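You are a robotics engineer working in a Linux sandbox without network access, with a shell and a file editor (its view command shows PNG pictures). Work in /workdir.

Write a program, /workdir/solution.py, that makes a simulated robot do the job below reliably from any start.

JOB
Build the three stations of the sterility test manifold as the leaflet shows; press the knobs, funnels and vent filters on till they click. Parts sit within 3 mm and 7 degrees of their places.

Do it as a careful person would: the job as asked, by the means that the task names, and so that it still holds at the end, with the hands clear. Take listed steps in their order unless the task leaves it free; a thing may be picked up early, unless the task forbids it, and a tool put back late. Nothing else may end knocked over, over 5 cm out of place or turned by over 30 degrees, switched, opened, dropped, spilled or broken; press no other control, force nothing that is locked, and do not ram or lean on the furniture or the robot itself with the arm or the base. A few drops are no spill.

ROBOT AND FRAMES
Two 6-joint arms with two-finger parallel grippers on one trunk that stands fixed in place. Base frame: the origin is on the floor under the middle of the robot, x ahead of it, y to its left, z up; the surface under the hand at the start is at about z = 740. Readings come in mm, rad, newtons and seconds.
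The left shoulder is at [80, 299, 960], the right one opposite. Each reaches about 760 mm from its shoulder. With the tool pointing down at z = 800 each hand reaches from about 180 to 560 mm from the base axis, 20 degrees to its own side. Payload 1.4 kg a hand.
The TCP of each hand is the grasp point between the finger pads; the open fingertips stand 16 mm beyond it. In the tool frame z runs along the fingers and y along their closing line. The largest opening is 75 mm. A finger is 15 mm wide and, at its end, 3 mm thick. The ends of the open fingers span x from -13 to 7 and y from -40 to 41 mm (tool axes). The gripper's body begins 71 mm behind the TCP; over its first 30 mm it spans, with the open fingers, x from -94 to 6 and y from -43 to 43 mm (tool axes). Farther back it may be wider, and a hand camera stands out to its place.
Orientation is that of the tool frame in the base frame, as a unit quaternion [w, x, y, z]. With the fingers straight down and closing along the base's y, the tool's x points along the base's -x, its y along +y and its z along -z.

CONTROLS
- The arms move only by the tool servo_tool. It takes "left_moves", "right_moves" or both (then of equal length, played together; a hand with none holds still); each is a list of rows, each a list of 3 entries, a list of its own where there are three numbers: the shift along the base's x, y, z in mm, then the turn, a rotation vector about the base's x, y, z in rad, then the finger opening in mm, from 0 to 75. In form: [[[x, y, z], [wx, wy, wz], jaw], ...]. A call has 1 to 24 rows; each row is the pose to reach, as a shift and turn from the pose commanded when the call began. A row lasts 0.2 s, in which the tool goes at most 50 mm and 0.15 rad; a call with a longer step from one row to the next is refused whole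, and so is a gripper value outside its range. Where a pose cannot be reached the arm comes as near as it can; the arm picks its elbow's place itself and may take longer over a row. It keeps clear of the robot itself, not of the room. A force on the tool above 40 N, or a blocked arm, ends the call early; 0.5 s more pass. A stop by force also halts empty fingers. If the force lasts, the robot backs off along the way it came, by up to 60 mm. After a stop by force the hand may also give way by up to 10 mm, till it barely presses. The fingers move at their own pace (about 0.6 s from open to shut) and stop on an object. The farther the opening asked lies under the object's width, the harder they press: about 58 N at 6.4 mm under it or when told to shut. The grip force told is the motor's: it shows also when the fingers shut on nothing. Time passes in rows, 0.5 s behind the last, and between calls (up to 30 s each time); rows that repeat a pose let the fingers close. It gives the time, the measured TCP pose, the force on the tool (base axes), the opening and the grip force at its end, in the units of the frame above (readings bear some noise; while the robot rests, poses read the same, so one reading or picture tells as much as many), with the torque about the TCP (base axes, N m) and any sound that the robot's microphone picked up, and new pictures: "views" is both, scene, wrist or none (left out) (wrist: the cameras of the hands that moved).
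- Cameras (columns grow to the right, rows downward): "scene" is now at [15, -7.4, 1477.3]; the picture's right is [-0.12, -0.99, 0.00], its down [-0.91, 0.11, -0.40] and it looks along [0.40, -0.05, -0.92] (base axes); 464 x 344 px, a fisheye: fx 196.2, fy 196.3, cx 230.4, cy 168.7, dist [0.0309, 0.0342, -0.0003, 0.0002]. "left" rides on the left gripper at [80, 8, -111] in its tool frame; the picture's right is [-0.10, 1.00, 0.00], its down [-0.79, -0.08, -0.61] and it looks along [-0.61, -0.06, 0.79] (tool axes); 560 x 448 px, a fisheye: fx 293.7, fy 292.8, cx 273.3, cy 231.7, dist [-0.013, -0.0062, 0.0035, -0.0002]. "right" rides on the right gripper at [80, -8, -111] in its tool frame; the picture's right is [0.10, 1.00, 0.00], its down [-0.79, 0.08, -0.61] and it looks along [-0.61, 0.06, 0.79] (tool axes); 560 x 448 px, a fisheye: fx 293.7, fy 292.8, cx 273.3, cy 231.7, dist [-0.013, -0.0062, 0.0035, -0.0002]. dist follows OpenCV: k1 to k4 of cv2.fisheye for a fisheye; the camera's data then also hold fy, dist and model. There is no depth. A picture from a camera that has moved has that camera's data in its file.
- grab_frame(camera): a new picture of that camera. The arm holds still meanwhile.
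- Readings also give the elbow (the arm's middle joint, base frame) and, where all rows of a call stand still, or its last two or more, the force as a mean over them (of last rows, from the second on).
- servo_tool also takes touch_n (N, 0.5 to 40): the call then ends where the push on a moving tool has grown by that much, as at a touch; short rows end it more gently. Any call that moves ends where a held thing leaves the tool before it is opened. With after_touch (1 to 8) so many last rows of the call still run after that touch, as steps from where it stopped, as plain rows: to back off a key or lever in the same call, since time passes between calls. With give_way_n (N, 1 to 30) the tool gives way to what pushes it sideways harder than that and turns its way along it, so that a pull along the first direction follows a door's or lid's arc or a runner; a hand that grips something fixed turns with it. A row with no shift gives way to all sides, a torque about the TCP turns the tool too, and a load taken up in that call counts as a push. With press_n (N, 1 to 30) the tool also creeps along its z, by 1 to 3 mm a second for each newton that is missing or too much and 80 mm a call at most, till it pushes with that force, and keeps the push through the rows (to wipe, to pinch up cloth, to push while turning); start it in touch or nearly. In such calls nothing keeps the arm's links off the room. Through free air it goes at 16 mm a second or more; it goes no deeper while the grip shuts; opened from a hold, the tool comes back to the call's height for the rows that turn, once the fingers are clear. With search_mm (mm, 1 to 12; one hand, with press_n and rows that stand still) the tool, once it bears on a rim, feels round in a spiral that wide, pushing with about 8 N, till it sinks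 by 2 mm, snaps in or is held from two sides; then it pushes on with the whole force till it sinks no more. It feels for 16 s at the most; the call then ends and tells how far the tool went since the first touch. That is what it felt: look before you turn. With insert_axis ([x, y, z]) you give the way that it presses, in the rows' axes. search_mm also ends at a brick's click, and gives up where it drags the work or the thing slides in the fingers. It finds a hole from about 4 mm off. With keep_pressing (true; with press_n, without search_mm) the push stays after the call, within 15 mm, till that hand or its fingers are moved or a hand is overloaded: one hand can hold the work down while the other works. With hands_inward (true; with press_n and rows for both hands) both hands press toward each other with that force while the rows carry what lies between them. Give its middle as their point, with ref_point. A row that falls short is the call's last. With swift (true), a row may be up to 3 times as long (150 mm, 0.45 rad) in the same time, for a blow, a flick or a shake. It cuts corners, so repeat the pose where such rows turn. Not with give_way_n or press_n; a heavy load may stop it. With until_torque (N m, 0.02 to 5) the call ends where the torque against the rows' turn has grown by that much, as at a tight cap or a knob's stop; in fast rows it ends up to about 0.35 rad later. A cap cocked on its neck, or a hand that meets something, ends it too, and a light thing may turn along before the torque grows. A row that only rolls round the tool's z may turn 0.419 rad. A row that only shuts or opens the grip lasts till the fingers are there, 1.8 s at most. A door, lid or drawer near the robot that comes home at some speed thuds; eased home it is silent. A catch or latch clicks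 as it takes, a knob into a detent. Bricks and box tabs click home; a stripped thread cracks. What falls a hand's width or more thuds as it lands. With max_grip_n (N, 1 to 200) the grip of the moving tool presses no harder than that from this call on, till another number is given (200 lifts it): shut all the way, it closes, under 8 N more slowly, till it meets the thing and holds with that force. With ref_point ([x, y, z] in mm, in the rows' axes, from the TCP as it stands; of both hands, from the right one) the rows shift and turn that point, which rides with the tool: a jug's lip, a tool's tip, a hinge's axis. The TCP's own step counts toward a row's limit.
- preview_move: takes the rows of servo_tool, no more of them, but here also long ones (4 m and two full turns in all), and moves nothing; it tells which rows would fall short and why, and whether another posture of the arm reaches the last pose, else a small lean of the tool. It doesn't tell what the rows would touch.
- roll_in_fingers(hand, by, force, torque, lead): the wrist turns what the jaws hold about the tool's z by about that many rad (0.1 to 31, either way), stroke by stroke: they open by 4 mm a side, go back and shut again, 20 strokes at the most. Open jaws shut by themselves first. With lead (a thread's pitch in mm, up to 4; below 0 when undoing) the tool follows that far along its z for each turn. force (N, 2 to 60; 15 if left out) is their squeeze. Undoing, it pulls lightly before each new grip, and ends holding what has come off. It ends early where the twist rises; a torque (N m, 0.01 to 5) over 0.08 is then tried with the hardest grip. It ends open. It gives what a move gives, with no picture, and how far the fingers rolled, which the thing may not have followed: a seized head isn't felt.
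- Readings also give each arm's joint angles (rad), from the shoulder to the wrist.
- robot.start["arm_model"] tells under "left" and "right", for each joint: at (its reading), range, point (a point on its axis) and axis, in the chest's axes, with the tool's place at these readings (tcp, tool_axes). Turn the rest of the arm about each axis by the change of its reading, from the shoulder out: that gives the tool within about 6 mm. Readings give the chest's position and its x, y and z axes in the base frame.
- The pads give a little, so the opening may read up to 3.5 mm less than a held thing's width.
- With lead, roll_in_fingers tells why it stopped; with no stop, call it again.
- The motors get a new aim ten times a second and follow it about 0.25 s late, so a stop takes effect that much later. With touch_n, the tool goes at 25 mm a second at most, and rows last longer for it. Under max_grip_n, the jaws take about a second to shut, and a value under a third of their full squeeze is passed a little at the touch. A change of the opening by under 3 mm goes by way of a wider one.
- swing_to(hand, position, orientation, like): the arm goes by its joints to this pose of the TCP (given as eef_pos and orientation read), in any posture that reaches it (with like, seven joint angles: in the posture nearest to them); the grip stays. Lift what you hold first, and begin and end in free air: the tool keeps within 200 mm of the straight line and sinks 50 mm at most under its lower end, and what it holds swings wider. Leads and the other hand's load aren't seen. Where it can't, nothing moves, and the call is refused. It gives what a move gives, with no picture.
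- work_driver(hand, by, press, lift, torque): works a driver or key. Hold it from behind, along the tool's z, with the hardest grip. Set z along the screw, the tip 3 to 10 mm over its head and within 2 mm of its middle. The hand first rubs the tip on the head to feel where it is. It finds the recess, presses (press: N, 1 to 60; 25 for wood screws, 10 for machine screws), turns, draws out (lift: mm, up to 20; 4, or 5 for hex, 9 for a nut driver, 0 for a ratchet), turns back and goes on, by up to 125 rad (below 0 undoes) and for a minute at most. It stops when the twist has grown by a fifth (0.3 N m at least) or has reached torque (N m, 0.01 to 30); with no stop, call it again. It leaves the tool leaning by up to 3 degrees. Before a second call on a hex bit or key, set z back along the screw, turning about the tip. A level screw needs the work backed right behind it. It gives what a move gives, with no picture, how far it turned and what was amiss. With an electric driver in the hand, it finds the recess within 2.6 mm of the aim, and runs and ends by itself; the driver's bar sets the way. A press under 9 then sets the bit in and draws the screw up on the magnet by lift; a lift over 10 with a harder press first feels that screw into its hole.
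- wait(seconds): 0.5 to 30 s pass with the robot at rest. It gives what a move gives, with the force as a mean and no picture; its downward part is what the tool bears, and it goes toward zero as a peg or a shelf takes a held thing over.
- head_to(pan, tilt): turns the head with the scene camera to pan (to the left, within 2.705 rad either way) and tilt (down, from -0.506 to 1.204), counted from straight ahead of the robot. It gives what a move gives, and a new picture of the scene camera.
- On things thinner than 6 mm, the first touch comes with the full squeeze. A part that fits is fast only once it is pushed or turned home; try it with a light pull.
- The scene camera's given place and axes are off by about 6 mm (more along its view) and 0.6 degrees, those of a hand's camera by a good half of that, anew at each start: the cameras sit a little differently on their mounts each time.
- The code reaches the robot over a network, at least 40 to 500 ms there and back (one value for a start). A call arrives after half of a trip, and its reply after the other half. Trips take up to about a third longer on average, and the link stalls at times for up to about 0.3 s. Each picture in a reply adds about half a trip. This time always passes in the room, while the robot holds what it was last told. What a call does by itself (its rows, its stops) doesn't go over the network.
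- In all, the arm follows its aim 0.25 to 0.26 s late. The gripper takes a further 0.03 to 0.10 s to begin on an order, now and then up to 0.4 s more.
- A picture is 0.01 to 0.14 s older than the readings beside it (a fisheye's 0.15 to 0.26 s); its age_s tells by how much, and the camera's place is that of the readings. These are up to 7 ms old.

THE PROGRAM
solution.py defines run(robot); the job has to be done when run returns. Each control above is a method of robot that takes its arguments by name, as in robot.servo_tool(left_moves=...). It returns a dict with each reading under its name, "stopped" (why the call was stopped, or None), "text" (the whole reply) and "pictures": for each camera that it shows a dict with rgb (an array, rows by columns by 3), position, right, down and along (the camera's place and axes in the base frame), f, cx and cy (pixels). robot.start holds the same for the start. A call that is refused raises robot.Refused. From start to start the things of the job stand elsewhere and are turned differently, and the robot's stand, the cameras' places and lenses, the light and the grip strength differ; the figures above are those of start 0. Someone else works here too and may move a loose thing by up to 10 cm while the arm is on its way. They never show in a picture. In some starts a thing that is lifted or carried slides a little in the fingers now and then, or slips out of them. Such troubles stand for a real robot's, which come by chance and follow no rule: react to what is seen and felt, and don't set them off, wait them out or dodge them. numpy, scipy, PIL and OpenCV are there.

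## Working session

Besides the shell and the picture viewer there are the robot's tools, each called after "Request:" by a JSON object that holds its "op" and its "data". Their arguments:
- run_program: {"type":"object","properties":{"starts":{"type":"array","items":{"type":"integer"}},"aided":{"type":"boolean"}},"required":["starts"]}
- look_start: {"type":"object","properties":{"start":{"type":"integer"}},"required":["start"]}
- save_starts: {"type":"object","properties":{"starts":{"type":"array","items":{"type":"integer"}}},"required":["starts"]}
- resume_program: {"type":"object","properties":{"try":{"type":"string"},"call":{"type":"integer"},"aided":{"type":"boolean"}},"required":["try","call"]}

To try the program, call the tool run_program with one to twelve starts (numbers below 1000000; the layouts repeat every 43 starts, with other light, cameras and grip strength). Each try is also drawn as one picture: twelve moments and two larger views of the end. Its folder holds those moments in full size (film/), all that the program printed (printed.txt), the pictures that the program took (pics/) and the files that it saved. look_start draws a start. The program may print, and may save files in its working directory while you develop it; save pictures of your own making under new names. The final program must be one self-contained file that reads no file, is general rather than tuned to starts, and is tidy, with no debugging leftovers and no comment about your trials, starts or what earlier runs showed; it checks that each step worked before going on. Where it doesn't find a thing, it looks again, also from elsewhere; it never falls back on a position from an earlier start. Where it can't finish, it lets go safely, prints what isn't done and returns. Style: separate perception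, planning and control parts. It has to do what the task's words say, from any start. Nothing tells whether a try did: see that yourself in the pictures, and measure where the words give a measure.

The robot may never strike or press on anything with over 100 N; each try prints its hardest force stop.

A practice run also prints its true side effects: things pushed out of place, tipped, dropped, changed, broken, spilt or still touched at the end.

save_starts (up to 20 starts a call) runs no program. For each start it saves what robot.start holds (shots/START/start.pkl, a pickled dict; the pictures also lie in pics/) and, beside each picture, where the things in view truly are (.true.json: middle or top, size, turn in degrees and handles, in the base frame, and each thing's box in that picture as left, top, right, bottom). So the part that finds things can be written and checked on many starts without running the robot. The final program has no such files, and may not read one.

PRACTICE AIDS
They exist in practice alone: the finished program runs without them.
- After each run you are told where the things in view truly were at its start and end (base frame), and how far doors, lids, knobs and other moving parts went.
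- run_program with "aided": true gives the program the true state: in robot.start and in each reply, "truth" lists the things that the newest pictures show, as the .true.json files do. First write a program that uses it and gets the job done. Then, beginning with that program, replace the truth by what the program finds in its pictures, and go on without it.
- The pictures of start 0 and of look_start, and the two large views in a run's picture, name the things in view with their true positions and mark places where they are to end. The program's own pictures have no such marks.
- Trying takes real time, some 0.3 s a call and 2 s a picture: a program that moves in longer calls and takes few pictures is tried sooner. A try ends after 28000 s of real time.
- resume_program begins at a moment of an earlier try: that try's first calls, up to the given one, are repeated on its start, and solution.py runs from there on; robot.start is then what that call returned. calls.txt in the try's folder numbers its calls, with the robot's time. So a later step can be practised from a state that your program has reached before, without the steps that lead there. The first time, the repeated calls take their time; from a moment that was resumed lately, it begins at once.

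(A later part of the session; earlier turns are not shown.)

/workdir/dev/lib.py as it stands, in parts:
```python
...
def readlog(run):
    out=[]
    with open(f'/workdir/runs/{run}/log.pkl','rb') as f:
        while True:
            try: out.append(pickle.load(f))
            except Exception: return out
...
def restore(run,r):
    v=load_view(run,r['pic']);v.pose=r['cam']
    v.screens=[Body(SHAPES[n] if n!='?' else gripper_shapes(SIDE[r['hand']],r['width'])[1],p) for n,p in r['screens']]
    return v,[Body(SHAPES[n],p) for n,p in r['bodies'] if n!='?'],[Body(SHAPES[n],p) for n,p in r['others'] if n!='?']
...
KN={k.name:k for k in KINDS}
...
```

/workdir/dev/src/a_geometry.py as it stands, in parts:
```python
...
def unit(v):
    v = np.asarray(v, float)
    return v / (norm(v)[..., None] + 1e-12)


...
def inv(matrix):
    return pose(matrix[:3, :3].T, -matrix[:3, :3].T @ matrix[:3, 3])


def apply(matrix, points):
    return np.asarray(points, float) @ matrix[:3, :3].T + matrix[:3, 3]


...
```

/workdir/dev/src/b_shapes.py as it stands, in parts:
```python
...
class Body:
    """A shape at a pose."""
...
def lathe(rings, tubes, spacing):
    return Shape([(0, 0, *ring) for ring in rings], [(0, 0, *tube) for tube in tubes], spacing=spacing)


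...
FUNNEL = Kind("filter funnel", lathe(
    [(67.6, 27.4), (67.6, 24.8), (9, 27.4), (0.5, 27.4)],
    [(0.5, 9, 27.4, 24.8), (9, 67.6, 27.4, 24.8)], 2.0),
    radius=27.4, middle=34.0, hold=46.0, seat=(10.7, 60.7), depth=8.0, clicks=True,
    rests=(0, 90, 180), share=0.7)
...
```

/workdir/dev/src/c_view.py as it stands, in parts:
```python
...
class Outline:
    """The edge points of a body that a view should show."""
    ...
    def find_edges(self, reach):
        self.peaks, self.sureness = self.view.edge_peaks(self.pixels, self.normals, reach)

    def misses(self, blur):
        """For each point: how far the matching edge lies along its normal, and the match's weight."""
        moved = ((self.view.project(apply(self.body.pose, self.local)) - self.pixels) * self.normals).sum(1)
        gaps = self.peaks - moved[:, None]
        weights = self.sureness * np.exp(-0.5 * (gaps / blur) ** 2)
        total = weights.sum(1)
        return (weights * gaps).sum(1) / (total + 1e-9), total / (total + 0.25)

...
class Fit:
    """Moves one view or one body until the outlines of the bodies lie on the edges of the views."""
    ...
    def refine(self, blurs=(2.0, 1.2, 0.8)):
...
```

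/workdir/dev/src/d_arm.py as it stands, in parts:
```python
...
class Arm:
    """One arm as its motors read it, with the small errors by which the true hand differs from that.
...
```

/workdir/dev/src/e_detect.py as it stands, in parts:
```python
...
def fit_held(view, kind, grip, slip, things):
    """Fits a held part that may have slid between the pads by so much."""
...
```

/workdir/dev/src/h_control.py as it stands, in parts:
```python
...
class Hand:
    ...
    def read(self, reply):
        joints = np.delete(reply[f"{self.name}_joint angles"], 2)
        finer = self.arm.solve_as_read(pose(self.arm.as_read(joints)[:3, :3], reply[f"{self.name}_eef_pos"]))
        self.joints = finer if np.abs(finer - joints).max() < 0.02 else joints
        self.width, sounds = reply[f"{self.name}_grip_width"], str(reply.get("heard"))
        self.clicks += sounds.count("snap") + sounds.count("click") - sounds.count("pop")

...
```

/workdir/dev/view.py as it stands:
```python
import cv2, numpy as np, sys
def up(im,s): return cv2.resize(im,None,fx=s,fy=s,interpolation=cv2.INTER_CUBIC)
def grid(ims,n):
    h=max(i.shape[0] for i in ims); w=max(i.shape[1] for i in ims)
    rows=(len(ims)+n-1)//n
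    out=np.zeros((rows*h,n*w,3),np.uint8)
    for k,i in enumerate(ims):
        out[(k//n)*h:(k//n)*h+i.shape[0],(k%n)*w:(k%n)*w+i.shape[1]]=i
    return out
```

View /workdir/v/a.png

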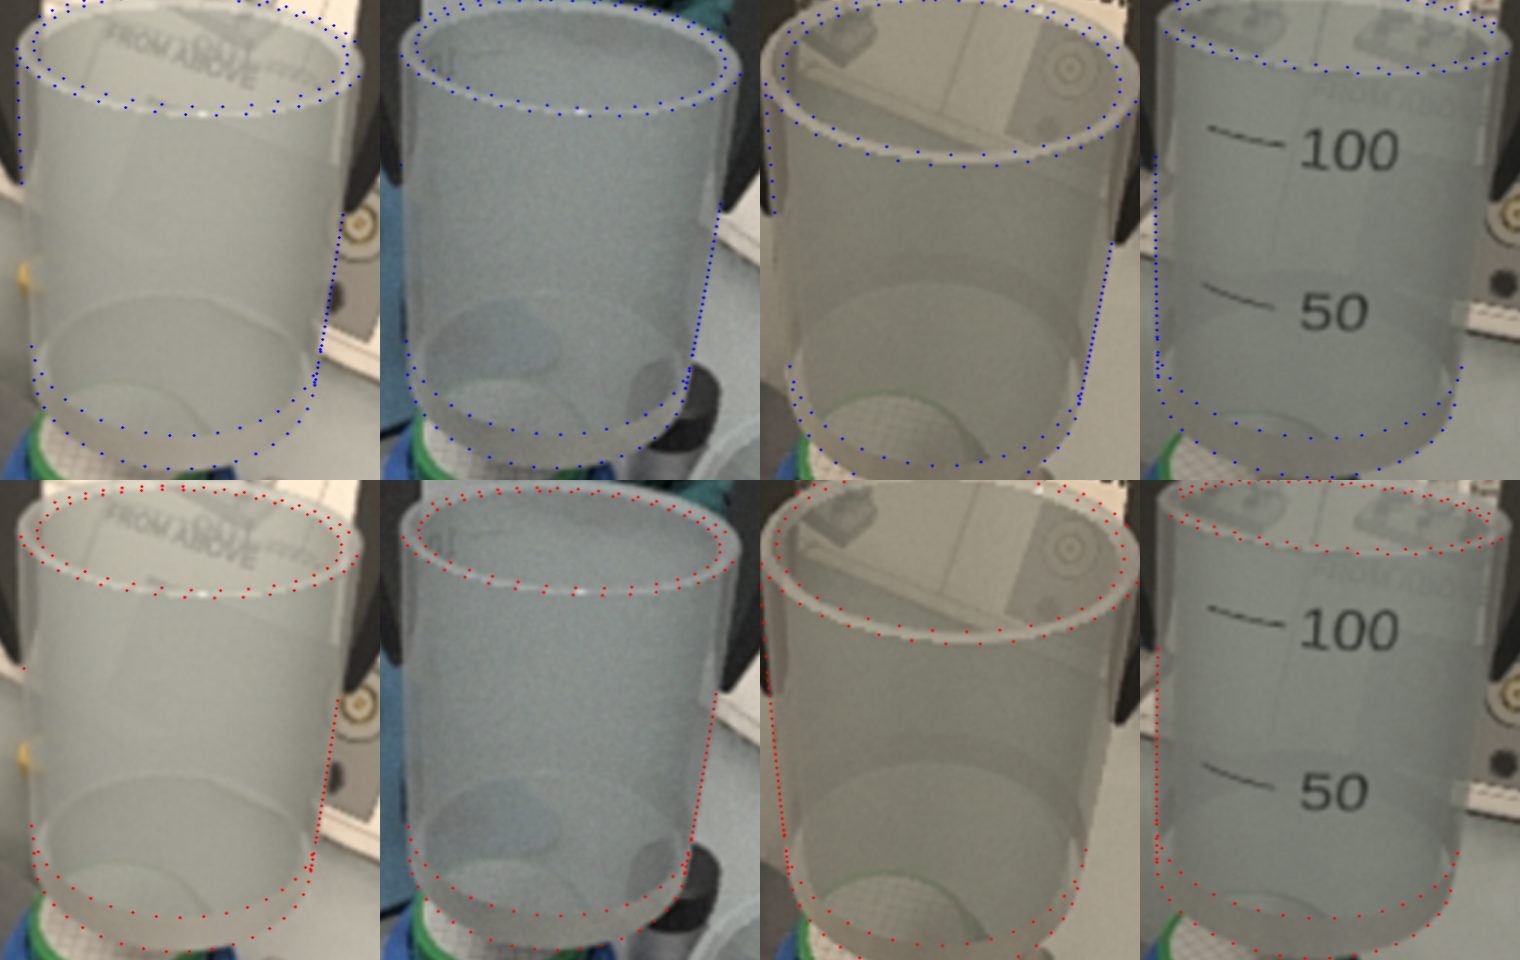

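```bash
cd /workdir/dev; cat > q7.py <<'EOF'
exec(open('lib.py').read())
def held_sets(names,runs=('014','016'),n=3):
    out=[]
    for run in sorted(sum([glob.glob(f'/workdir/runs/{a}*') for a in runs],[])):
        run=os.path.basename(run);L=readlog(run);seq=[]
        for r in L+[('move',0,0,0,0,'release')]:
            if r[0]=='fit' and r[1]['who']=='fit_held' and r[1]['bodies'][0][0] in names: seq.append(r[1])
            if r[0]=='move' and r[5]=='release' and seq:
                g=inv(seq[0]['cam']@inv(seq[0]['mount']))@seq[0]['prior'];V=[]
                for f in seq[:n]:
                    k=KN[f['bodies'][0][0]];v,B,O=restore(run,dict(f,width=2*k.radius+2));v.arm=Arm(f['hand']);v.arm.camera=f['mount'];V.append((v,O))
                out.append((run,k,g,V));seq=[]
    return out
if __name__=='__main__':
  H=held_sets([FUNNEL.name],n=2);print(len(H))
  def fine(self,keep=3): return self.refine((1.0,0.8,0.8))
  Fit.search=fine;F=[(v,fit_held(v,k,g,1.0,O)) for _,k,g,V in H for v,O in V];print(np.mean([f.score for v,f in F]))
  def prof(z,rad,far):
    w=[]
    for v,f in F:
        o=Outline(v,Body(lathe([(z,rad)],[],2),f.free.pose));e=unit(apply(inv(f.free.pose),v.eye)[:2]);o.find_edges(2);c=o.local[:,:2]@e/rad
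        w+=list(o.misses(.5)[1][(c<-.5) if far==1 else (c>.5) if far==-1 else np.abs(c)<.5])
    return int(100*np.mean(w))
  R=np.arange(23.5,28.6,.5);print(R)
  for z in (67.6,9,0.5):
    for far in (1,0,-1): print(z,far,[prof(z,r,far) for r in R])
  for rad,far in ((25,1),(27.4,1),(25,-1),(27.4,-1)): print(rad,far,[prof(z,rad,far) for z in range(-3,14)])
EOF
python3 q7.py
```

```text
28
0.5317821035667747
[23.5 24.  24.5 25.  25.5 26.  26.5 27.  27.5 28.  28.5]
67.6 1 [20, 31, 39, 36, 29, 29, 30, 33, 34, 28, 23]
67.6 0 [17, 26, 33, 22, 19, 18, 19, 31, 42, 33, 18]
67.6 -1 [10, 17, 36, 54, 36, 12, 24, 62, 57, 24, 11]
9 1 [2, 1, 1, 2, 3, 4, 5, 5, 4, 3, 3]
9 0 [8, 14, 18, 15, 11, 9, 7, 16, 29, 28, 16]
9 -1 [3, 3, 3, 5, 8, 9, 18, 37, 35, 13, 5]
0.5 1 [7, 10, 13, 14, 13, 14, 17, 19, 17, 14, 13]
0.5 0 [10, 18, 20, 20, 19, 13, 12, 27, 39, 28, 14]
0.5 -1 [9, 7, 5, 3, 3, 3, 16, 49, 56, 28, 8]
25 1 [5, 4, 7, 14, 14, 18, 15, 15, 13, 5, 2, 1, 2, 5, 4, 4, 4]
27.4 1 [9, 12, 12, 19, 14, 15, 9, 3, 2, 1, 1, 3, 5, 3, 4, 1, 1]
25 -1 [31, 24, 6, 3, 3, 5, 7, 14, 23, 25, 20, 7, 5, 4, 3, 3, 3]
27.4 -1 [12, 10, 14, 48, 51, 21, 8, 5, 3, 3, 3, 10, 38, 23, 8, 8, 8]
```

```bash
cd /workdir/dev; ls; wc src/*.py; cat src/a_*.py src/b_*.py src/c_*.py
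```

```text
__pycache__
arm1.py
arm2.py
ba0.py
ba1.pkl
ba1.py
ba2.py
ba3.pkl
ba3.py
ba4.pkl
ba4.py
ba5.py
ba6.pkl
ba6.py
build.py
c1.py
c10.py
c2.py
c3.py
c4.py
c5.py
c6.py
c7.py
c8.py
c9.py
cam0.py
ctl0.py
d0.py
d1.py
d2.py
d3.py
d4.py
d5.py
d6.py
d7.py
devba.py
devkit.py
ed.py
exp1.py
exp2.py
f0.py
f1.py
f2.py
g0.py
g1.py
g2.py
g3.py
g4.py
gba.pkl
gba.py
k0.py
k1.py
k2.py
k3.py
k4.py
kin.py
lay.py
lib.py
p0.py
p1.py
p2.py
pba.py
probe.txt
q.py
q2.py
q3.py
q4.py
q5.py
q6.py
q7.py
r1.py
r2.py
r3.py
r4.py
r5.py
r6.py
r7.py
s0.py
s1.py
s2.py
s3.py
sh.py
smoke.py
src
st.py
t0.py
t1.py
view.py
w.sh
   84   286  2322 src/a_geometry.py
  227  1529 11555 src/b_shapes.py
  262  1628 14180 src/c_view.py
  112   770  6032 src/d_arm.py
  172  1299  9826 src/e_detect.py
  165  1098  9574 src/f_world.py
  229  1727 12684 src/g_plan.py
  142   813  7272 src/h_control.py
  301  1618 15374 src/i_job.py
 1694 10768 88819 total
"""Builds the three stations of the sterility test manifold.

The leaflet's order is kept: knobs, filter bases, membranes, funnels, lids, vent filters.
Perception fits the known outlines of the parts to the hand cameras' pictures, planning chooses
reachable and collision-free hand poses, and control carries them out and checks each step.
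Lengths are in mm and angles in rad; poses are 4 x 4 matrices.
"""
import itertools
from contextlib import suppress
from dataclasses import dataclass

import cv2
import numpy as np

# ======================================================================================
# Geometry
# ======================================================================================

UP = np.array([0.0, 0.0, 1.0])
DEG = np.pi / 180
TABLE = 740.0
SIDE = {"left": 1.0, "right": -1.0}


def norm(v):
    return np.linalg.norm(v, axis=-1)


def unit(v):
    v = np.asarray(v, float)
    return v / (norm(v)[..., None] + 1e-12)


def rot(vector):
    return cv2.Rodrigues(np.array(vector, float))[0]


def rotvec(matrix):
    return cv2.Rodrigues(np.array(matrix, float))[0].ravel()


def angle_between(a, b):
    return float(np.arctan2(norm(np.cross(a, b)), np.dot(a, b)))


def turn_onto(a, b):
    """The least rotation that takes direction a to direction b."""
    axis = np.cross(a, b)
    if norm(axis) < 1e-9:
        axis = np.cross(a, [0.6, 0.8, 0.1])
    return rot(unit(axis) * angle_between(a, b))


def pose(rotation=None, position=(0, 0, 0)):
    matrix = np.eye(4)
    if rotation is not None:
        matrix[:3, :3] = rotation
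    matrix[:3, 3] = position
    return matrix


def inv(matrix):
    return pose(matrix[:3, :3].T, -matrix[:3, :3].T @ matrix[:3, 3])


def apply(matrix, points):
    return np.asarray(points, float) @ matrix[:3, :3].T + matrix[:3, 3]


def shifted(matrix, shift):
    return pose(matrix[:3, :3], matrix[:3, 3] + shift)


def turned(matrix, rotation, about):
    return pose(rotation @ matrix[:3, :3], about + rotation @ (matrix[:3, 3] - about))


def nudged(matrix, twist):
    """The pose shifted by twist[:3] and turned about its own origin by twist[3:]."""
    return pose(rot(twist[3:]) @ matrix[:3, :3], matrix[:3, 3] + twist[:3])


def twist_between(start, end):
    return np.r_[end[:3, 3] - start[:3, 3], rotvec(end[:3, :3] @ start[:3, :3].T)]
# ======================================================================================
# Perception: shapes
# ======================================================================================


class Shape:
    """The edges that a thing shows and the solids that hide edges, in the thing's own frame.

    rings: (x, y, z, radius) circles; tubes: (x, y, z0, z1, outer, inner) upright solids whose
    flanks are edges too; lines: pairs of points; hulls: convex solids as rows (normal, offset).
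    """

    def __init__(self, rings=(), tubes=(), lines=(), hulls=(), spacing=2.0):
        self.rings, self.lines = np.array(rings, float).reshape(-1, 4), lines
        self.tubes = np.array(tubes, float).reshape(-1, 6)
        self.hulls = [np.array(hull, float) for hull in hulls]
        points, tangents = [np.zeros((0, 3))], [np.zeros((0, 3))]
        for x, y, z, radius in rings:
            a = np.linspace(0, 2 * np.pi, max(14, int(2 * np.pi * radius / spacing)), endpoint=False)
            points.append(np.c_[x + radius * np.cos(a), y + radius * np.sin(a), z + 0 * a])
            tangents.append(np.c_[-np.sin(a), np.cos(a), 0 * a])
        for start, end in np.array(lines, float).reshape(-1, 2, 3):
            count = max(2, int(norm(end - start) / spacing / 1.5))
            points.append(start + (np.arange(count)[:, None] + 0.5) / count * (end - start))
            tangents.append(np.tile(unit(end - start), (count, 1)))
        self.points, self.tangents = np.vstack(points), np.vstack(tangents)
        self.flanks = np.array([(x, y, z, outer, side) for x, y, z0, z1, outer, _ in self.tubes
                                for z in np.arange(z0 + 1.5, z1 - 1, spacing * 0.75)
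                                for side in (-1, 1)]).reshape(-1, 5)

    def edges(self, eye):
        """Points and tangents of all edges for an eye at this place, hidden ones included."""
        centre, radius, side = self.flanks[:, :3], self.flanks[:, 3], self.flanks[:, 4]
        to_eye = eye[:2] - centre[:, :2]
        a = np.arctan2(to_eye[:, 1], to_eye[:, 0]) + side * np.arccos(np.minimum(1, radius / (norm(to_eye) + 1e-9)))
        flank = centre + radius[:, None] * np.c_[np.cos(a), np.sin(a), 0 * a]
        return np.vstack([self.points, flank]), np.vstack([self.tangents, np.tile(UP, (len(flank), 1))])

    def hides(self, eye, points, margin):
        """Which points the solids, grown by the margin, hide from the eye."""
        ray = points - eye
        ray = np.where(np.abs(ray) < 1e-9, 1e-9, ray)
        hidden = np.zeros(len(points), bool)
        if len(self.tubes):
            x, y, z0, z1, outer, inner = self.tubes.T[:, :, None]
            ta, tb = (z0 - margin - eye[2]) / ray[:, 2], (z1 + margin - eye[2]) / ray[:, 2]
            t0, t1 = np.maximum(np.minimum(ta, tb), 0), np.minimum(np.maximum(ta, tb), 1)
            a = ray[:, 0] ** 2 + ray[:, 1] ** 2
            b = (eye[0] - x) * ray[:, 0] + (eye[1] - y) * ray[:, 1]
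            c = (eye[0] - x) ** 2 + (eye[1] - y) ** 2
            first, nearest, last = (a * t * t + 2 * b * t + c for t in (t0, np.clip(-b / a, t0, t1), t1))
            in_wall = (inner == 0) | (np.maximum(first, last) > np.maximum(inner - margin, 0) ** 2)
            hidden |= ((t0 < t1) & (nearest < (outer + margin) ** 2) & in_wall).any(0)
        for hull in self.hulls:
            rate = hull[:, :3] @ ray.T
            t = (hull[:, 3] + margin - hull[:, :3] @ eye)[:, None] / np.where(np.abs(rate) < 1e-9, 1e-9, rate)
            hidden |= np.where(rate < 0, t, 0).max(0).clip(0) < np.where(rate >= 0, t, 1).min(0).clip(None, 1)
        return hidden

    def distance(self, points):
        """Distance of points from the solids, with bores counted as filled."""
        nearest = np.full(points.shape[:-1], np.inf)
        for x, y, z0, z1, outer, _ in self.tubes:
            out = np.hypot(points[..., 0] - x, points[..., 1] - y) - outer
            over = np.abs(points[..., 2] - (z0 + z1) / 2) - (z1 - z0) / 2
            nearest = np.minimum(nearest, np.where((out > 0) & (over > 0), np.hypot(out, over), np.maximum(out, over)))
        for hull in self.hulls:
            nearest = np.minimum(nearest, (points @ hull[:, :3].T - hull[:, 3]).max(-1))
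        return nearest


@dataclass(eq=False)
class Body:
    """A shape at a pose."""
    shape: Shape
    pose: np.ndarray

    @property
    def place(self):
        return self.pose[:3, 3]

    @property
    def axis(self):
        return self.pose[:3, 2]

    def hides(self, eye, points, margin):
        back = inv(self.pose)
        return self.shape.hides(apply(back, eye), apply(back, points), margin)

    def distance(self, points):
        return self.shape.distance(apply(inv(self.pose), points))


def box_hull(low, high):
    return np.c_[np.vstack([-np.eye(3), np.eye(3)]), np.r_[-np.array(low, float), high]]


def lathe(rings, tubes, spacing):
    return Shape([(0, 0, *ring) for ring in rings], [(0, 0, *tube) for tube in tubes], spacing=spacing)


@dataclass(eq=False)
class Kind:
    """A sort of part. Its frame has the origin in the middle of its lower end and z along its axis."""
    name: str
    shape: Shape
    radius: float   # of the band that the fingers hold
    middle: float   # height of the middle of that band
    hold: float     # height at which fingers from above pinch it
    seat: tuple     # y and z of its origin in the manifold's frame once it is mounted
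    depth: float    # how far it enters its seat
    clicks: bool
    rests: tuple    # tilts in degrees at which it can lie on a level surface
    share: float    # least share of its band that shows its colour


class Part(Body):
    """One of the parts to be mounted; one in its seat also knows its station."""

    def __init__(self, kind, at, station=None):
        super().__init__(kind.shape, at)
        self.kind, self.station = kind, station

    @property
    def centre(self):
        return self.place + self.kind.middle * self.axis

    @property
    def tilt(self):
        return angle_between(self.axis, UP)


KNOB = Kind("valve knob", lathe(
    [(31.2, 10.2), (28.9, 12.05), (15.9, 12.05), (15.9, 5.7), (0, 5.3)],
    [(0, 15.9, 5.7, 0), (15.9, 28.9, 12.05, 0), (28.9, 31.2, 10.2, 0)], 1.2),
    radius=12.05, middle=22.5, hold=25.5, seat=(-47.25, 30.5), depth=15.0, clicks=True,
    rests=(0, 67, 90, 180), share=0.6)
BASE = Kind("filter base", lathe(
    [(36.4, 23.7), (36.4, 20.5), (32, 20.5), (28.4, 23.7), (28.4, 27.45), (20.8, 27.45), (0, 7.4)],
    [(0, 20.8, 7.75, 0), (20.8, 28.4, 27.45, 0), (28.4, 32, 23.7, 0), (32, 36.4, 23.7, 20.5)], 2.5),
    radius=27.45, middle=24.5, hold=22.5, seat=(10.7, 32.0), depth=20.0, clicks=False,
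    rests=(0, 45, 180), share=0.7)
MEMBRANE = Kind("membrane disc", lathe(
    [(13.8, 17.25), (12.2, 19.35), (0, 19.35)],
    [(0, 12.2, 19.35, 0), (12.2, 13.8, 17.25, 0)], 1.5),
    radius=19.5, middle=7.0, hold=13.0, seat=(10.7, 64.5), depth=4.0, clicks=False,
    rests=(0, 90, 180), share=0.25)
FUNNEL = Kind("filter funnel", lathe(
    [(67.6, 27.4), (67.6, 24.8), (9, 27.4), (0.5, 27.4)],
    [(0.5, 9, 27.4, 24.8), (9, 67.6, 27.4, 24.8)], 2.0),
    radius=27.4, middle=34.0, hold=46.0, seat=(10.7, 60.7), depth=8.0, clicks=True,
    rests=(0, 90, 180), share=0.7)
LID = Kind("funnel lid", lathe(
    [(0, 23.5), (7.8, 27.35), (15.6, 27.35), (16.8, 6.35), (25, 6.35), (25, 2.85)],
    [(0, 7.8, 23.5, 0), (7.8, 15.6, 27.35, 0), (16.8, 25, 6.35, 2.85)], 1.5),
    radius=27.35, middle=11.7, hold=15.5, seat=(10.7, 121.7), depth=7.0, clicks=False,
    rests=(0, 90, 156), share=0.7)
VENT = Kind("vent filter", lathe(
    [(0, 2.4), (9.4, 13.85), (16.4, 13.85), (17.4, 10.85), (17.4, 3.2), (24, 3.2)],
    [(0, 9.4, 2.6, 0), (9.4, 16.4, 13.85, 0), (17.4, 24, 3.2, 0)], 1.2),
    radius=13.9, middle=12.9, hold=11.5, seat=(10.7, 138.0), depth=8.5, clicks=True,
    rests=(0, 36, 144, 180), share=0.4)
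KINDS = (KNOB, BASE, MEMBRANE, FUNNEL, LID, VENT)
SITS_ON = {MEMBRANE: BASE, FUNNEL: BASE, LID: FUNNEL, VENT: LID}
STATIONS = (-85.0, 0.0, 85.0)


def rectangle(left, right, front, back, height, corner=0.0):
    return ([((x, front + corner, height), (x, back - corner, height)) for x in (left, right)]
            + [((left + corner, y, height), (right - corner, y, height)) for y in (front, back)])


def sockets(places, floor, top, radius, bore):
    """The rings and the tubes of upright sockets."""
    return ([(*place, *ring) for place in places for ring in ((top, radius), (top, bore), (floor, radius))],
            [(*place, floor, top, radius, bore) for place in places])


def manifold_shape():
    for_bases = sockets([(x, BASE.seat[0]) for x in STATIONS], 28.5, 51.6, 14.9, 8.4)
    for_knobs = sockets([(x, KNOB.seat[0]) for x in STATIONS], 28.5, 45.6, 11.4, 6.15)
    lines = rectangle(-123.6, 123.6, -64.85, 42.3, 0) + rectangle(-123.6, 123.6, -64.85, 42.3, 27.1)
    hulls = [box_hull((-123.6, -64.85, 0), (123.6, 42.3, 27.1)), box_hull((97, 42.3, 8), (111, 68, 20))]
    return Shape(for_bases[0] + for_knobs[0], for_bases[1] + for_knobs[1], lines, hulls, 2.5)


def assembly_shape(mounted):
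    """The manifold and the parts mounted on it as one shape."""
    rings, tubes = [MANIFOLD.rings], [MANIFOLD.tubes]
    for kind, station in mounted:
        rings.append(kind.shape.rings + (station, *kind.seat, 0))
        tubes.append(kind.shape.tubes + (station, *kind.seat, kind.seat[1], 0, 0))
    return Shape(np.vstack(rings), np.vstack(tubes), MANIFOLD.lines, MANIFOLD.hulls, 2.5)


def board_shape(*rows):
    """A board with rows of three holders, each row given as x, top, radius and bore."""
    rings, tubes = zip(*(sockets([(x, y) for y in STATIONS], 6, *sizes) for x, *sizes in rows))
    lines = rectangle(-125.1, 125.1, -120.1, 120.1, 6, 12) + rectangle(-125.1, 125.1, -120.1, 120.1, 0, 12)
    return Shape(sum(rings, []), sum(tubes, []), lines, [box_hull((-125.1, -120.1, 0), (125.1, 120.1, 6))], 3.5)


def leaflet_shape():
    leaning, hull = rot([0, 30 * DEG, 0]), box_hull((-2.5, -210, 0), (200, 210, 305))
    hull[:, :3] = hull[:, :3] @ leaning.T
    corners = np.array([(-2.5, -210, 4.3), (-2.5, 210, 4.3), (-2.5, 210, 305), (-2.5, -210, 305)]) @ leaning.T
    return Shape(lines=list(zip(corners, np.roll(corners, 1, 0))), hulls=[hull], spacing=5)


MANIFOLD, LEAFLET = manifold_shape(), leaflet_shape()
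BOARDS = {"left": board_shape((-74.9, 21.5, 9.8, 6.4), (85.2, 26.3, 11.8, 8.4)), "right": board_shape((-75, 15, 6.15, 3))}


def gripper_shapes(side, opening):
    """The edges of the fingers, and the solids of the gripper, in the tool frame."""
    lines, hulls = [], [box_hull((-94, -50, -200), (8, 50, -63))]
    for finger in (-1, 1):
        mirror, shift = np.array([1, finger * side, 1]), np.array([0, opening / 2, 0])
        heel = -71.2 if finger > 0 else -64.05
        edges = [((6.34, 3.56, 7.4), (6.34, 7.09, -12.6)), ((6.34, 7.09, -12.6), (6.34, 23, -50.9)),
                 ((-13.58, 0, 5.4), (-43.64, 0, -40.6)), ((6.34, 23, heel), (-25, 23, heel))]
        lines += list((np.array(edges + 3 * [((5.91, 0, 14.3), (5.91, 2.5, 14.3))]) + shift) * mirror)
        for outer, low, high in (((0, 0.985, 0.174, 4.8), -12.6, 14.3), ((0, 0.924, 0.384, 1.7), heel, -12.6)):
            faces = np.array([outer, (0, 1, 0, 23), (0, -1, 0, 0), (1, 0, 0, 6.34), (-0.837, 0, 0.547, 14.3),
                              (0, 0, -1, -low), (0, 0, 1, high)])
            hulls.append(np.c_[faces[:, :3] * mirror, faces[:, 3] + faces[:, :3] @ shift])
    return Shape(lines=lines, spacing=1.0), Shape(hulls=hulls)
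# ======================================================================================
# Perception: pictures and outline fitting
# ======================================================================================


class View:
    """A fisheye picture with the pose of its camera."""

    BINS = 8

    def __init__(self, picture):
        self.rgb = np.ascontiguousarray(picture["rgb"], dtype=np.uint8)
        self.focal = np.array([picture["f"], picture["fy"]], float)
        self.centre = np.array([picture["cx"], picture["cy"]], float)
        self.dist = np.array(picture["dist"], float)
        u, _, vt = np.linalg.svd(np.c_[picture["right"], picture["down"], picture["along"]])
        self.pose = pose(u @ vt, picture["position"])
        self.arm, self.joints, self.tints, self.screens = None, None, None, []
        red, green, blue = cv2.split(255 * (self.rgb.astype(np.float32) / 255) ** 0.7)
        self.tones = cv2.merge([cv2.GaussianBlur(0.3 * red + 0.59 * green + 0.11 * blue, (0, 0), 0.6),
                                cv2.GaussianBlur(0.6 * (red - green), (0, 0), 0.9),
                                cv2.GaussianBlur(0.6 * blue - 0.3 * (red + green), (0, 0), 0.9)])
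        self._ridges = {}

    @property
    def eye(self):
        return self.pose[:3, 3]

    def project(self, points):
        local = (points - self.eye) @ self.pose[:3, :3]
        off = np.hypot(local[..., 0], local[..., 1]) + 1e-9
        angle = np.arctan2(off, local[..., 2])
        a2, k = np.minimum(angle * angle, 2.0), self.dist
        bent = angle * (1 + a2 * (k[0] + a2 * (k[1] + a2 * (k[2] + a2 * k[3]))))
        return self.centre + self.focal * local[..., :2] * (bent / off)[..., None]

    def rays(self, pixels):
        flat = (np.asarray(pixels, float) - self.centre) / self.focal
        bent = norm(flat) + 1e-9
        angle, k = bent, self.dist
        for _ in range(8):
            a2 = np.minimum(angle * angle, 2.0)
            angle = bent / (1 + a2 * (k[0] + a2 * (k[1] + a2 * (k[2] + a2 * k[3]))))
        local = np.concatenate([flat * (np.sin(angle) / bent)[..., None], np.cos(angle)[..., None]], -1)
        return local @ self.pose[:3, :3].T

    def on_level(self, pixels, height):
        ray = self.rays(pixels)
        return self.eye + ray * ((height - self.eye[2]) / np.minimum(ray[..., 2], -1e-3))[..., None]

    def covers(self, pixels, border=4):
        rows, columns = self.rgb.shape[:2]
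        inside = (pixels >= border).all(-1) & (pixels < np.array([columns, rows]) - 1 - border).all(-1)
        return inside & (norm(pixels - [columns / 2, rows / 2]) < 0.53 * columns - border)

    def sees(self, points, bodies=(), margin=0.0):
        """Which points are in the picture and not behind the hand, what it holds, or the bodies."""
        seen = self.covers(self.project(points))
        for screen in self.screens:
            seen &= ~screen.hides(np.zeros(3), apply(inv(self.pose), points), 0.3)
        for body in bodies:
            seen &= ~body.hides(self.eye, points, margin)
        return seen

    def sample(self, image, pixels):
        pixels = np.asarray(pixels, np.float32)
        if not pixels.size:
            return np.zeros(pixels.shape[:-1] + image.shape[2:], image.dtype)
        grid = pixels.reshape(-1, pixels.shape[-2], 2)
        values = cv2.remap(image, grid, None, cv2.INTER_LINEAR, borderMode=cv2.BORDER_REPLICATE)
        return values.reshape(pixels.shape[:-1] + image.shape[2:])

    def hues(self):
        """Logarithms of red, green and blue over those of the picture's common grey."""
        rgb = cv2.GaussianBlur(self.rgb.astype(np.float32), (0, 0), 1) + 4
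        few = rgb[::6, ::6].reshape(-1, 3)
        greys = few[(few.min(1) > 0.75 * few.max(1)) & (few[:, 1] > np.percentile(few[:, 1], 45))]
        return cv2.split(np.log(rgb / np.median(greys if len(greys) else few, axis=0)))

    def ridges(self, width):
        """For each edge direction, a map of how much a pixel looks like lying near such an edge."""
        if width not in self._ridges:
            dx, dy = (cv2.Sobel(self.tones, -1, *order, scale=0.125) for order in ((1, 0), (0, 1)))
            xx, yy, xy = (cv2.GaussianBlur((a * b).sum(2), (0, 0), 0.7) for a, b in ((dx, dx), (dy, dy), (dx, dy)))
            strength = np.sqrt(np.hypot(xx - yy, 2 * xy))
            strength = np.maximum(strength - 0.7 * cv2.GaussianBlur(strength, (0, 0), 2.0) - 0.3, 0)
            strength, facing = strength / (strength + 1.5), np.arctan2(2 * xy, xx - yy)
            maps = []
            for k in range(self.BINS):
                along = strength * np.maximum(np.cos(facing - np.float32(2 * np.pi * k / self.BINS)), 0) ** 3
                along = cv2.dilate(along, cv2.getStructuringElement(cv2.MORPH_ELLIPSE, (2 * width + 1,) * 2))
                along = cv2.GaussianBlur(along, (0, 0), 0.4 + 0.5 * width)
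                maps.append(along - 0.7 * cv2.blur(along, (8 * width + 9,) * 2))
            self._ridges[width] = np.pad(np.array(maps)[:, 2:-2, 2:-2], ((0, 0), (2, 2), (2, 2)))
        return self._ridges[width]

    def ridge_values(self, pixels, normals, width):
        maps = self.ridges(width)
        bins = np.round(np.arctan2(normals[..., 1], normals[..., 0]) / np.pi * self.BINS).astype(np.int32) % self.BINS
        column = (pixels[..., 0] + 0.5).astype(np.int32).clip(0, maps.shape[2] - 1)
        row = (pixels[..., 1] + 0.5).astype(np.int32).clip(0, maps.shape[1] - 1)
        return maps.ravel()[(bins * maps.shape[1] + row) * maps.shape[2] + column]

    def edge_peaks(self, pixels, normals, reach, keep=4):
        """Offsets along each normal of the strongest edges that cross it, and how sure each is."""
        steps = np.arange(-reach - 1.5, reach + 1.6, 0.5)
        line = pixels[:, None] + steps[None, :, None] * normals[:, None]
        along = (normals[:, ::-1] * [1, -1])[:, None]
        before, middle, after = (self.sample(self.tones, line + side * along) for side in (-1.3, 0, 1.3))
        profile = (before + middle + after) / 3
        slope = norm(profile[:, 2:] - profile[:, :-2])
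        slope = cv2.blur(slope, (3, 1))
        sideways = norm(after - before)[:, 2:-2] / 2.6
        left, top, right = slope[:, :-2], slope[:, 1:-1], slope[:, 2:]
        strength = np.where((top > left) & (top >= right) & (sideways < 0.7 * top), top, 0)
        place = steps[2:-2] + 0.25 * (right - left) / np.maximum(2 * top - left - right, 1e-6)
        best = np.argsort(-strength, axis=1)[:, :keep]
        strength = np.maximum(np.take_along_axis(strength, best, 1) - 1.2, 0)
        return np.take_along_axis(place, best, 1).clip(-reach - 2, reach + 2), strength / (strength + 3.0)


class Outline:
    """The edge points of a body that a view should show."""

    def __init__(self, view, body, others=()):
        self.view, self.body = view, body
        eye = apply(inv(body.pose), view.eye)
        local, tangents = body.shape.edges(eye)
        points = apply(body.pose, local)
        pixels = view.project(points)
        along = view.project(points + 0.2 * tangents @ body.pose[:3, :3].T) - pixels
        index = np.flatnonzero(view.covers(pixels) & (norm(along) * norm(points - view.eye) > 0.06 * view.focal[0]))
        index = index[~body.shape.hides(eye, local[index], -0.15)]
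        for other in others:
            if other is not body and len(index):
                index = index[~other.hides(view.eye, points[index], -0.2)]
        for screen in view.screens:
            index = index[~screen.hides(np.zeros(3), apply(inv(view.pose), points[index]), 0.3)]
        self.index, self.local, self.pixels = index, local[index], pixels[index]
        self.normals = unit(along[index])[:, ::-1] * [-1, 1]

    def __len__(self):
        return len(self.index)

    def find_edges(self, reach):
        self.peaks, self.sureness = self.view.edge_peaks(self.pixels, self.normals, reach)

    def misses(self, blur):
        """For each point: how far the matching edge lies along its normal, and the match's weight."""
        moved = ((self.view.project(apply(self.body.pose, self.local)) - self.pixels) * self.normals).sum(1)
        gaps = self.peaks - moved[:, None]
        weights = self.sureness * np.exp(-0.5 * (gaps / blur) ** 2)
        total = weights.sum(1)
        return (weights * gaps).sum(1) / (total + 1e-9), total / (total + 0.25)

    def slopes(self, about):
        """Pixels that each point moves along its normal for a twist of the body about a point."""
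        points = apply(self.body.pose, self.local)
        moved = self.view.project(points + 0.01 * np.eye(3)[:, None]) - self.view.project(points)
        rate = (moved * self.normals).sum(2).T / 0.01
        return np.c_[rate, np.cross(points - about, rate)]


def spread(shift, turn):
    """Covariance of a twist from the standard deviations of its shift and its turn."""
    return np.diag(np.r_[np.broadcast_to(shift, 3), np.broadcast_to(turn, 3)] ** 2.0)


def wobble(shift, tilt, part):
    """Covariance of the pose of a round part that may have shifted, and tilted about its centre."""
    covariance, lever = spread(shift, 0), np.eye(6)
    covariance[3:, 3:] = tilt ** 2 * (np.eye(3) - np.outer(part.axis, part.axis))
    lever[:3, 3:] = np.cross(np.eye(3), part.place - part.centre).T
    return lever @ covariance @ lever.T


class Fit:
    """Moves one view or one body until the outlines of the bodies lie on the edges of the views."""

    PIXEL_NOISE = 1.6

    def __init__(self, free, covariance, views, bodies, others=()):
        self.free, self.views, self.bodies, self.others = free, views, bodies, (*bodies, *others)
        self.prior, self.prior_covariance = free.pose.copy(), covariance + spread(1e-3, 1e-5)
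        self.covariance, self.score, self.count = self.prior_covariance, 0.0, 0
        self.sign = -1 if isinstance(free, View) else 1

    def outlines(self):
        found = [Outline(view, body, dict.fromkeys(self.others)) for view in self.views for body in self.bodies]
        return [outline for outline in found if len(outline)]

    def surprise(self):
        """Squared standard deviations between the pose and where it was expected."""
        twist = twist_between(self.prior, self.free.pose)
        return float(twist @ np.linalg.solve(self.prior_covariance, twist))

    def refine(self, blurs=(2.0, 1.2, 0.8)):
        stiffness = np.linalg.inv(self.prior_covariance)
        self.score, self.count, outlines = 0.0, 0, []
        for blur in blurs:
            outlines = self.outlines()
            for outline in outlines:
                outline.find_edges(np.ceil(3 * blur))
            slopes = [self.sign * outline.slopes(self.free.pose[:3, 3]) for outline in outlines]
            for _ in range(4):
                normal, pull = stiffness.copy(), stiffness @ twist_between(self.free.pose, self.prior)
                for outline, slope in zip(outlines, slopes):
                    miss, weight = outline.misses(blur)
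                    weighted = slope.T * (weight / (self.PIXEL_NOISE * max(blur, 1)) ** 2)
                    normal, pull = normal + weighted @ slope, pull + weighted @ miss
                self.covariance = np.linalg.inv(normal)
                self.free.pose = nudged(self.free.pose, 1.3 * self.covariance @ pull)
        if outlines:
            weights = np.concatenate([outline.misses(0.7)[1] for outline in outlines])
            self.score, self.count = float(weights.mean()), len(weights)
        return self

    def guesses(self, keep):
        """The most promising distinct poses among many drawn from the prior."""
        view = self.views[0]
        outlines = [outline for outline in self.outlines() if outline.view is view]
        if not outlines:
            return []
        every = sum(map(len, outlines)) // 130 + 1
        points = np.vstack([apply(outline.body.pose, outline.local) for outline in outlines])[::every]
        normals = np.vstack([outline.normals for outline in outlines])[::every]
        pixels, root = view.project(points), np.linalg.cholesky(self.prior_covariance)
        flow = np.array([view.project(points + self.sign * 0.01 * (mode[:3] + np.cross(mode[3:], points - self.prior[:3, 3])))
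                         - pixels for mode in root.T]).reshape(6, -1) / 0.01
        sizes = np.linalg.svd(flow, compute_uv=False) / np.sqrt(len(points))
        if sizes[0] < 1.2:
            return []
        flow, pixels, dice = flow.astype(np.float32), pixels.astype(np.float32), np.random.default_rng(0)

        def best_of(draws, width, count):
            marks = np.concatenate([
                view.ridge_values(pixels + (part.astype(np.float32) @ flow).reshape(len(part), -1, 2), normals, width).mean(1)
                for part in np.array_split(draws, len(draws) // 2000 + 1)]) - 0.001 * (draws ** 2).sum(1)
            draws, chosen = draws[np.argsort(-marks)[:3000]], []
            while len(draws) and len(chosen) < count:
                chosen.append(draws[0])
                draws = draws[norm((draws - draws[0]) @ scale) > 3]
            return np.array(chosen)

        scale = np.linalg.cholesky(flow.astype(float) @ flow.T / len(points) + 1e-3 * np.eye(6))
        jitter = np.linalg.cholesky(np.linalg.inv(scale @ scale.T / 1.5 ** 2 + 4 * np.eye(6)))
        draws = 1.2 * dice.standard_normal((int(np.clip(12 * np.prod(1 + sizes / 1.5), 500, 60000)), 6))
        draws = best_of(draws, 2, 30)
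        for width, count in ((2, 15), (1, keep)):
            draws = np.repeat(draws, 120, axis=0)
            draws = best_of(draws + dice.standard_normal(draws.shape) @ jitter.T, width, count)
        return [nudged(self.prior, root @ draw) for draw in draws]

    def search(self, keep=3):
        """Refines from the prior and from the best guesses, and keeps the best result."""
        results = []
        for guess in [self.prior, *self.guesses(keep)]:
            self.free.pose = guess
            self.refine()
            results.append((self.score * min(1, self.count / 30) - 0.002 * self.surprise(), self.free.pose))
        self.free.pose = max(results, key=lambda result: result[0])[1]
        return self.refine((0.8,))
```

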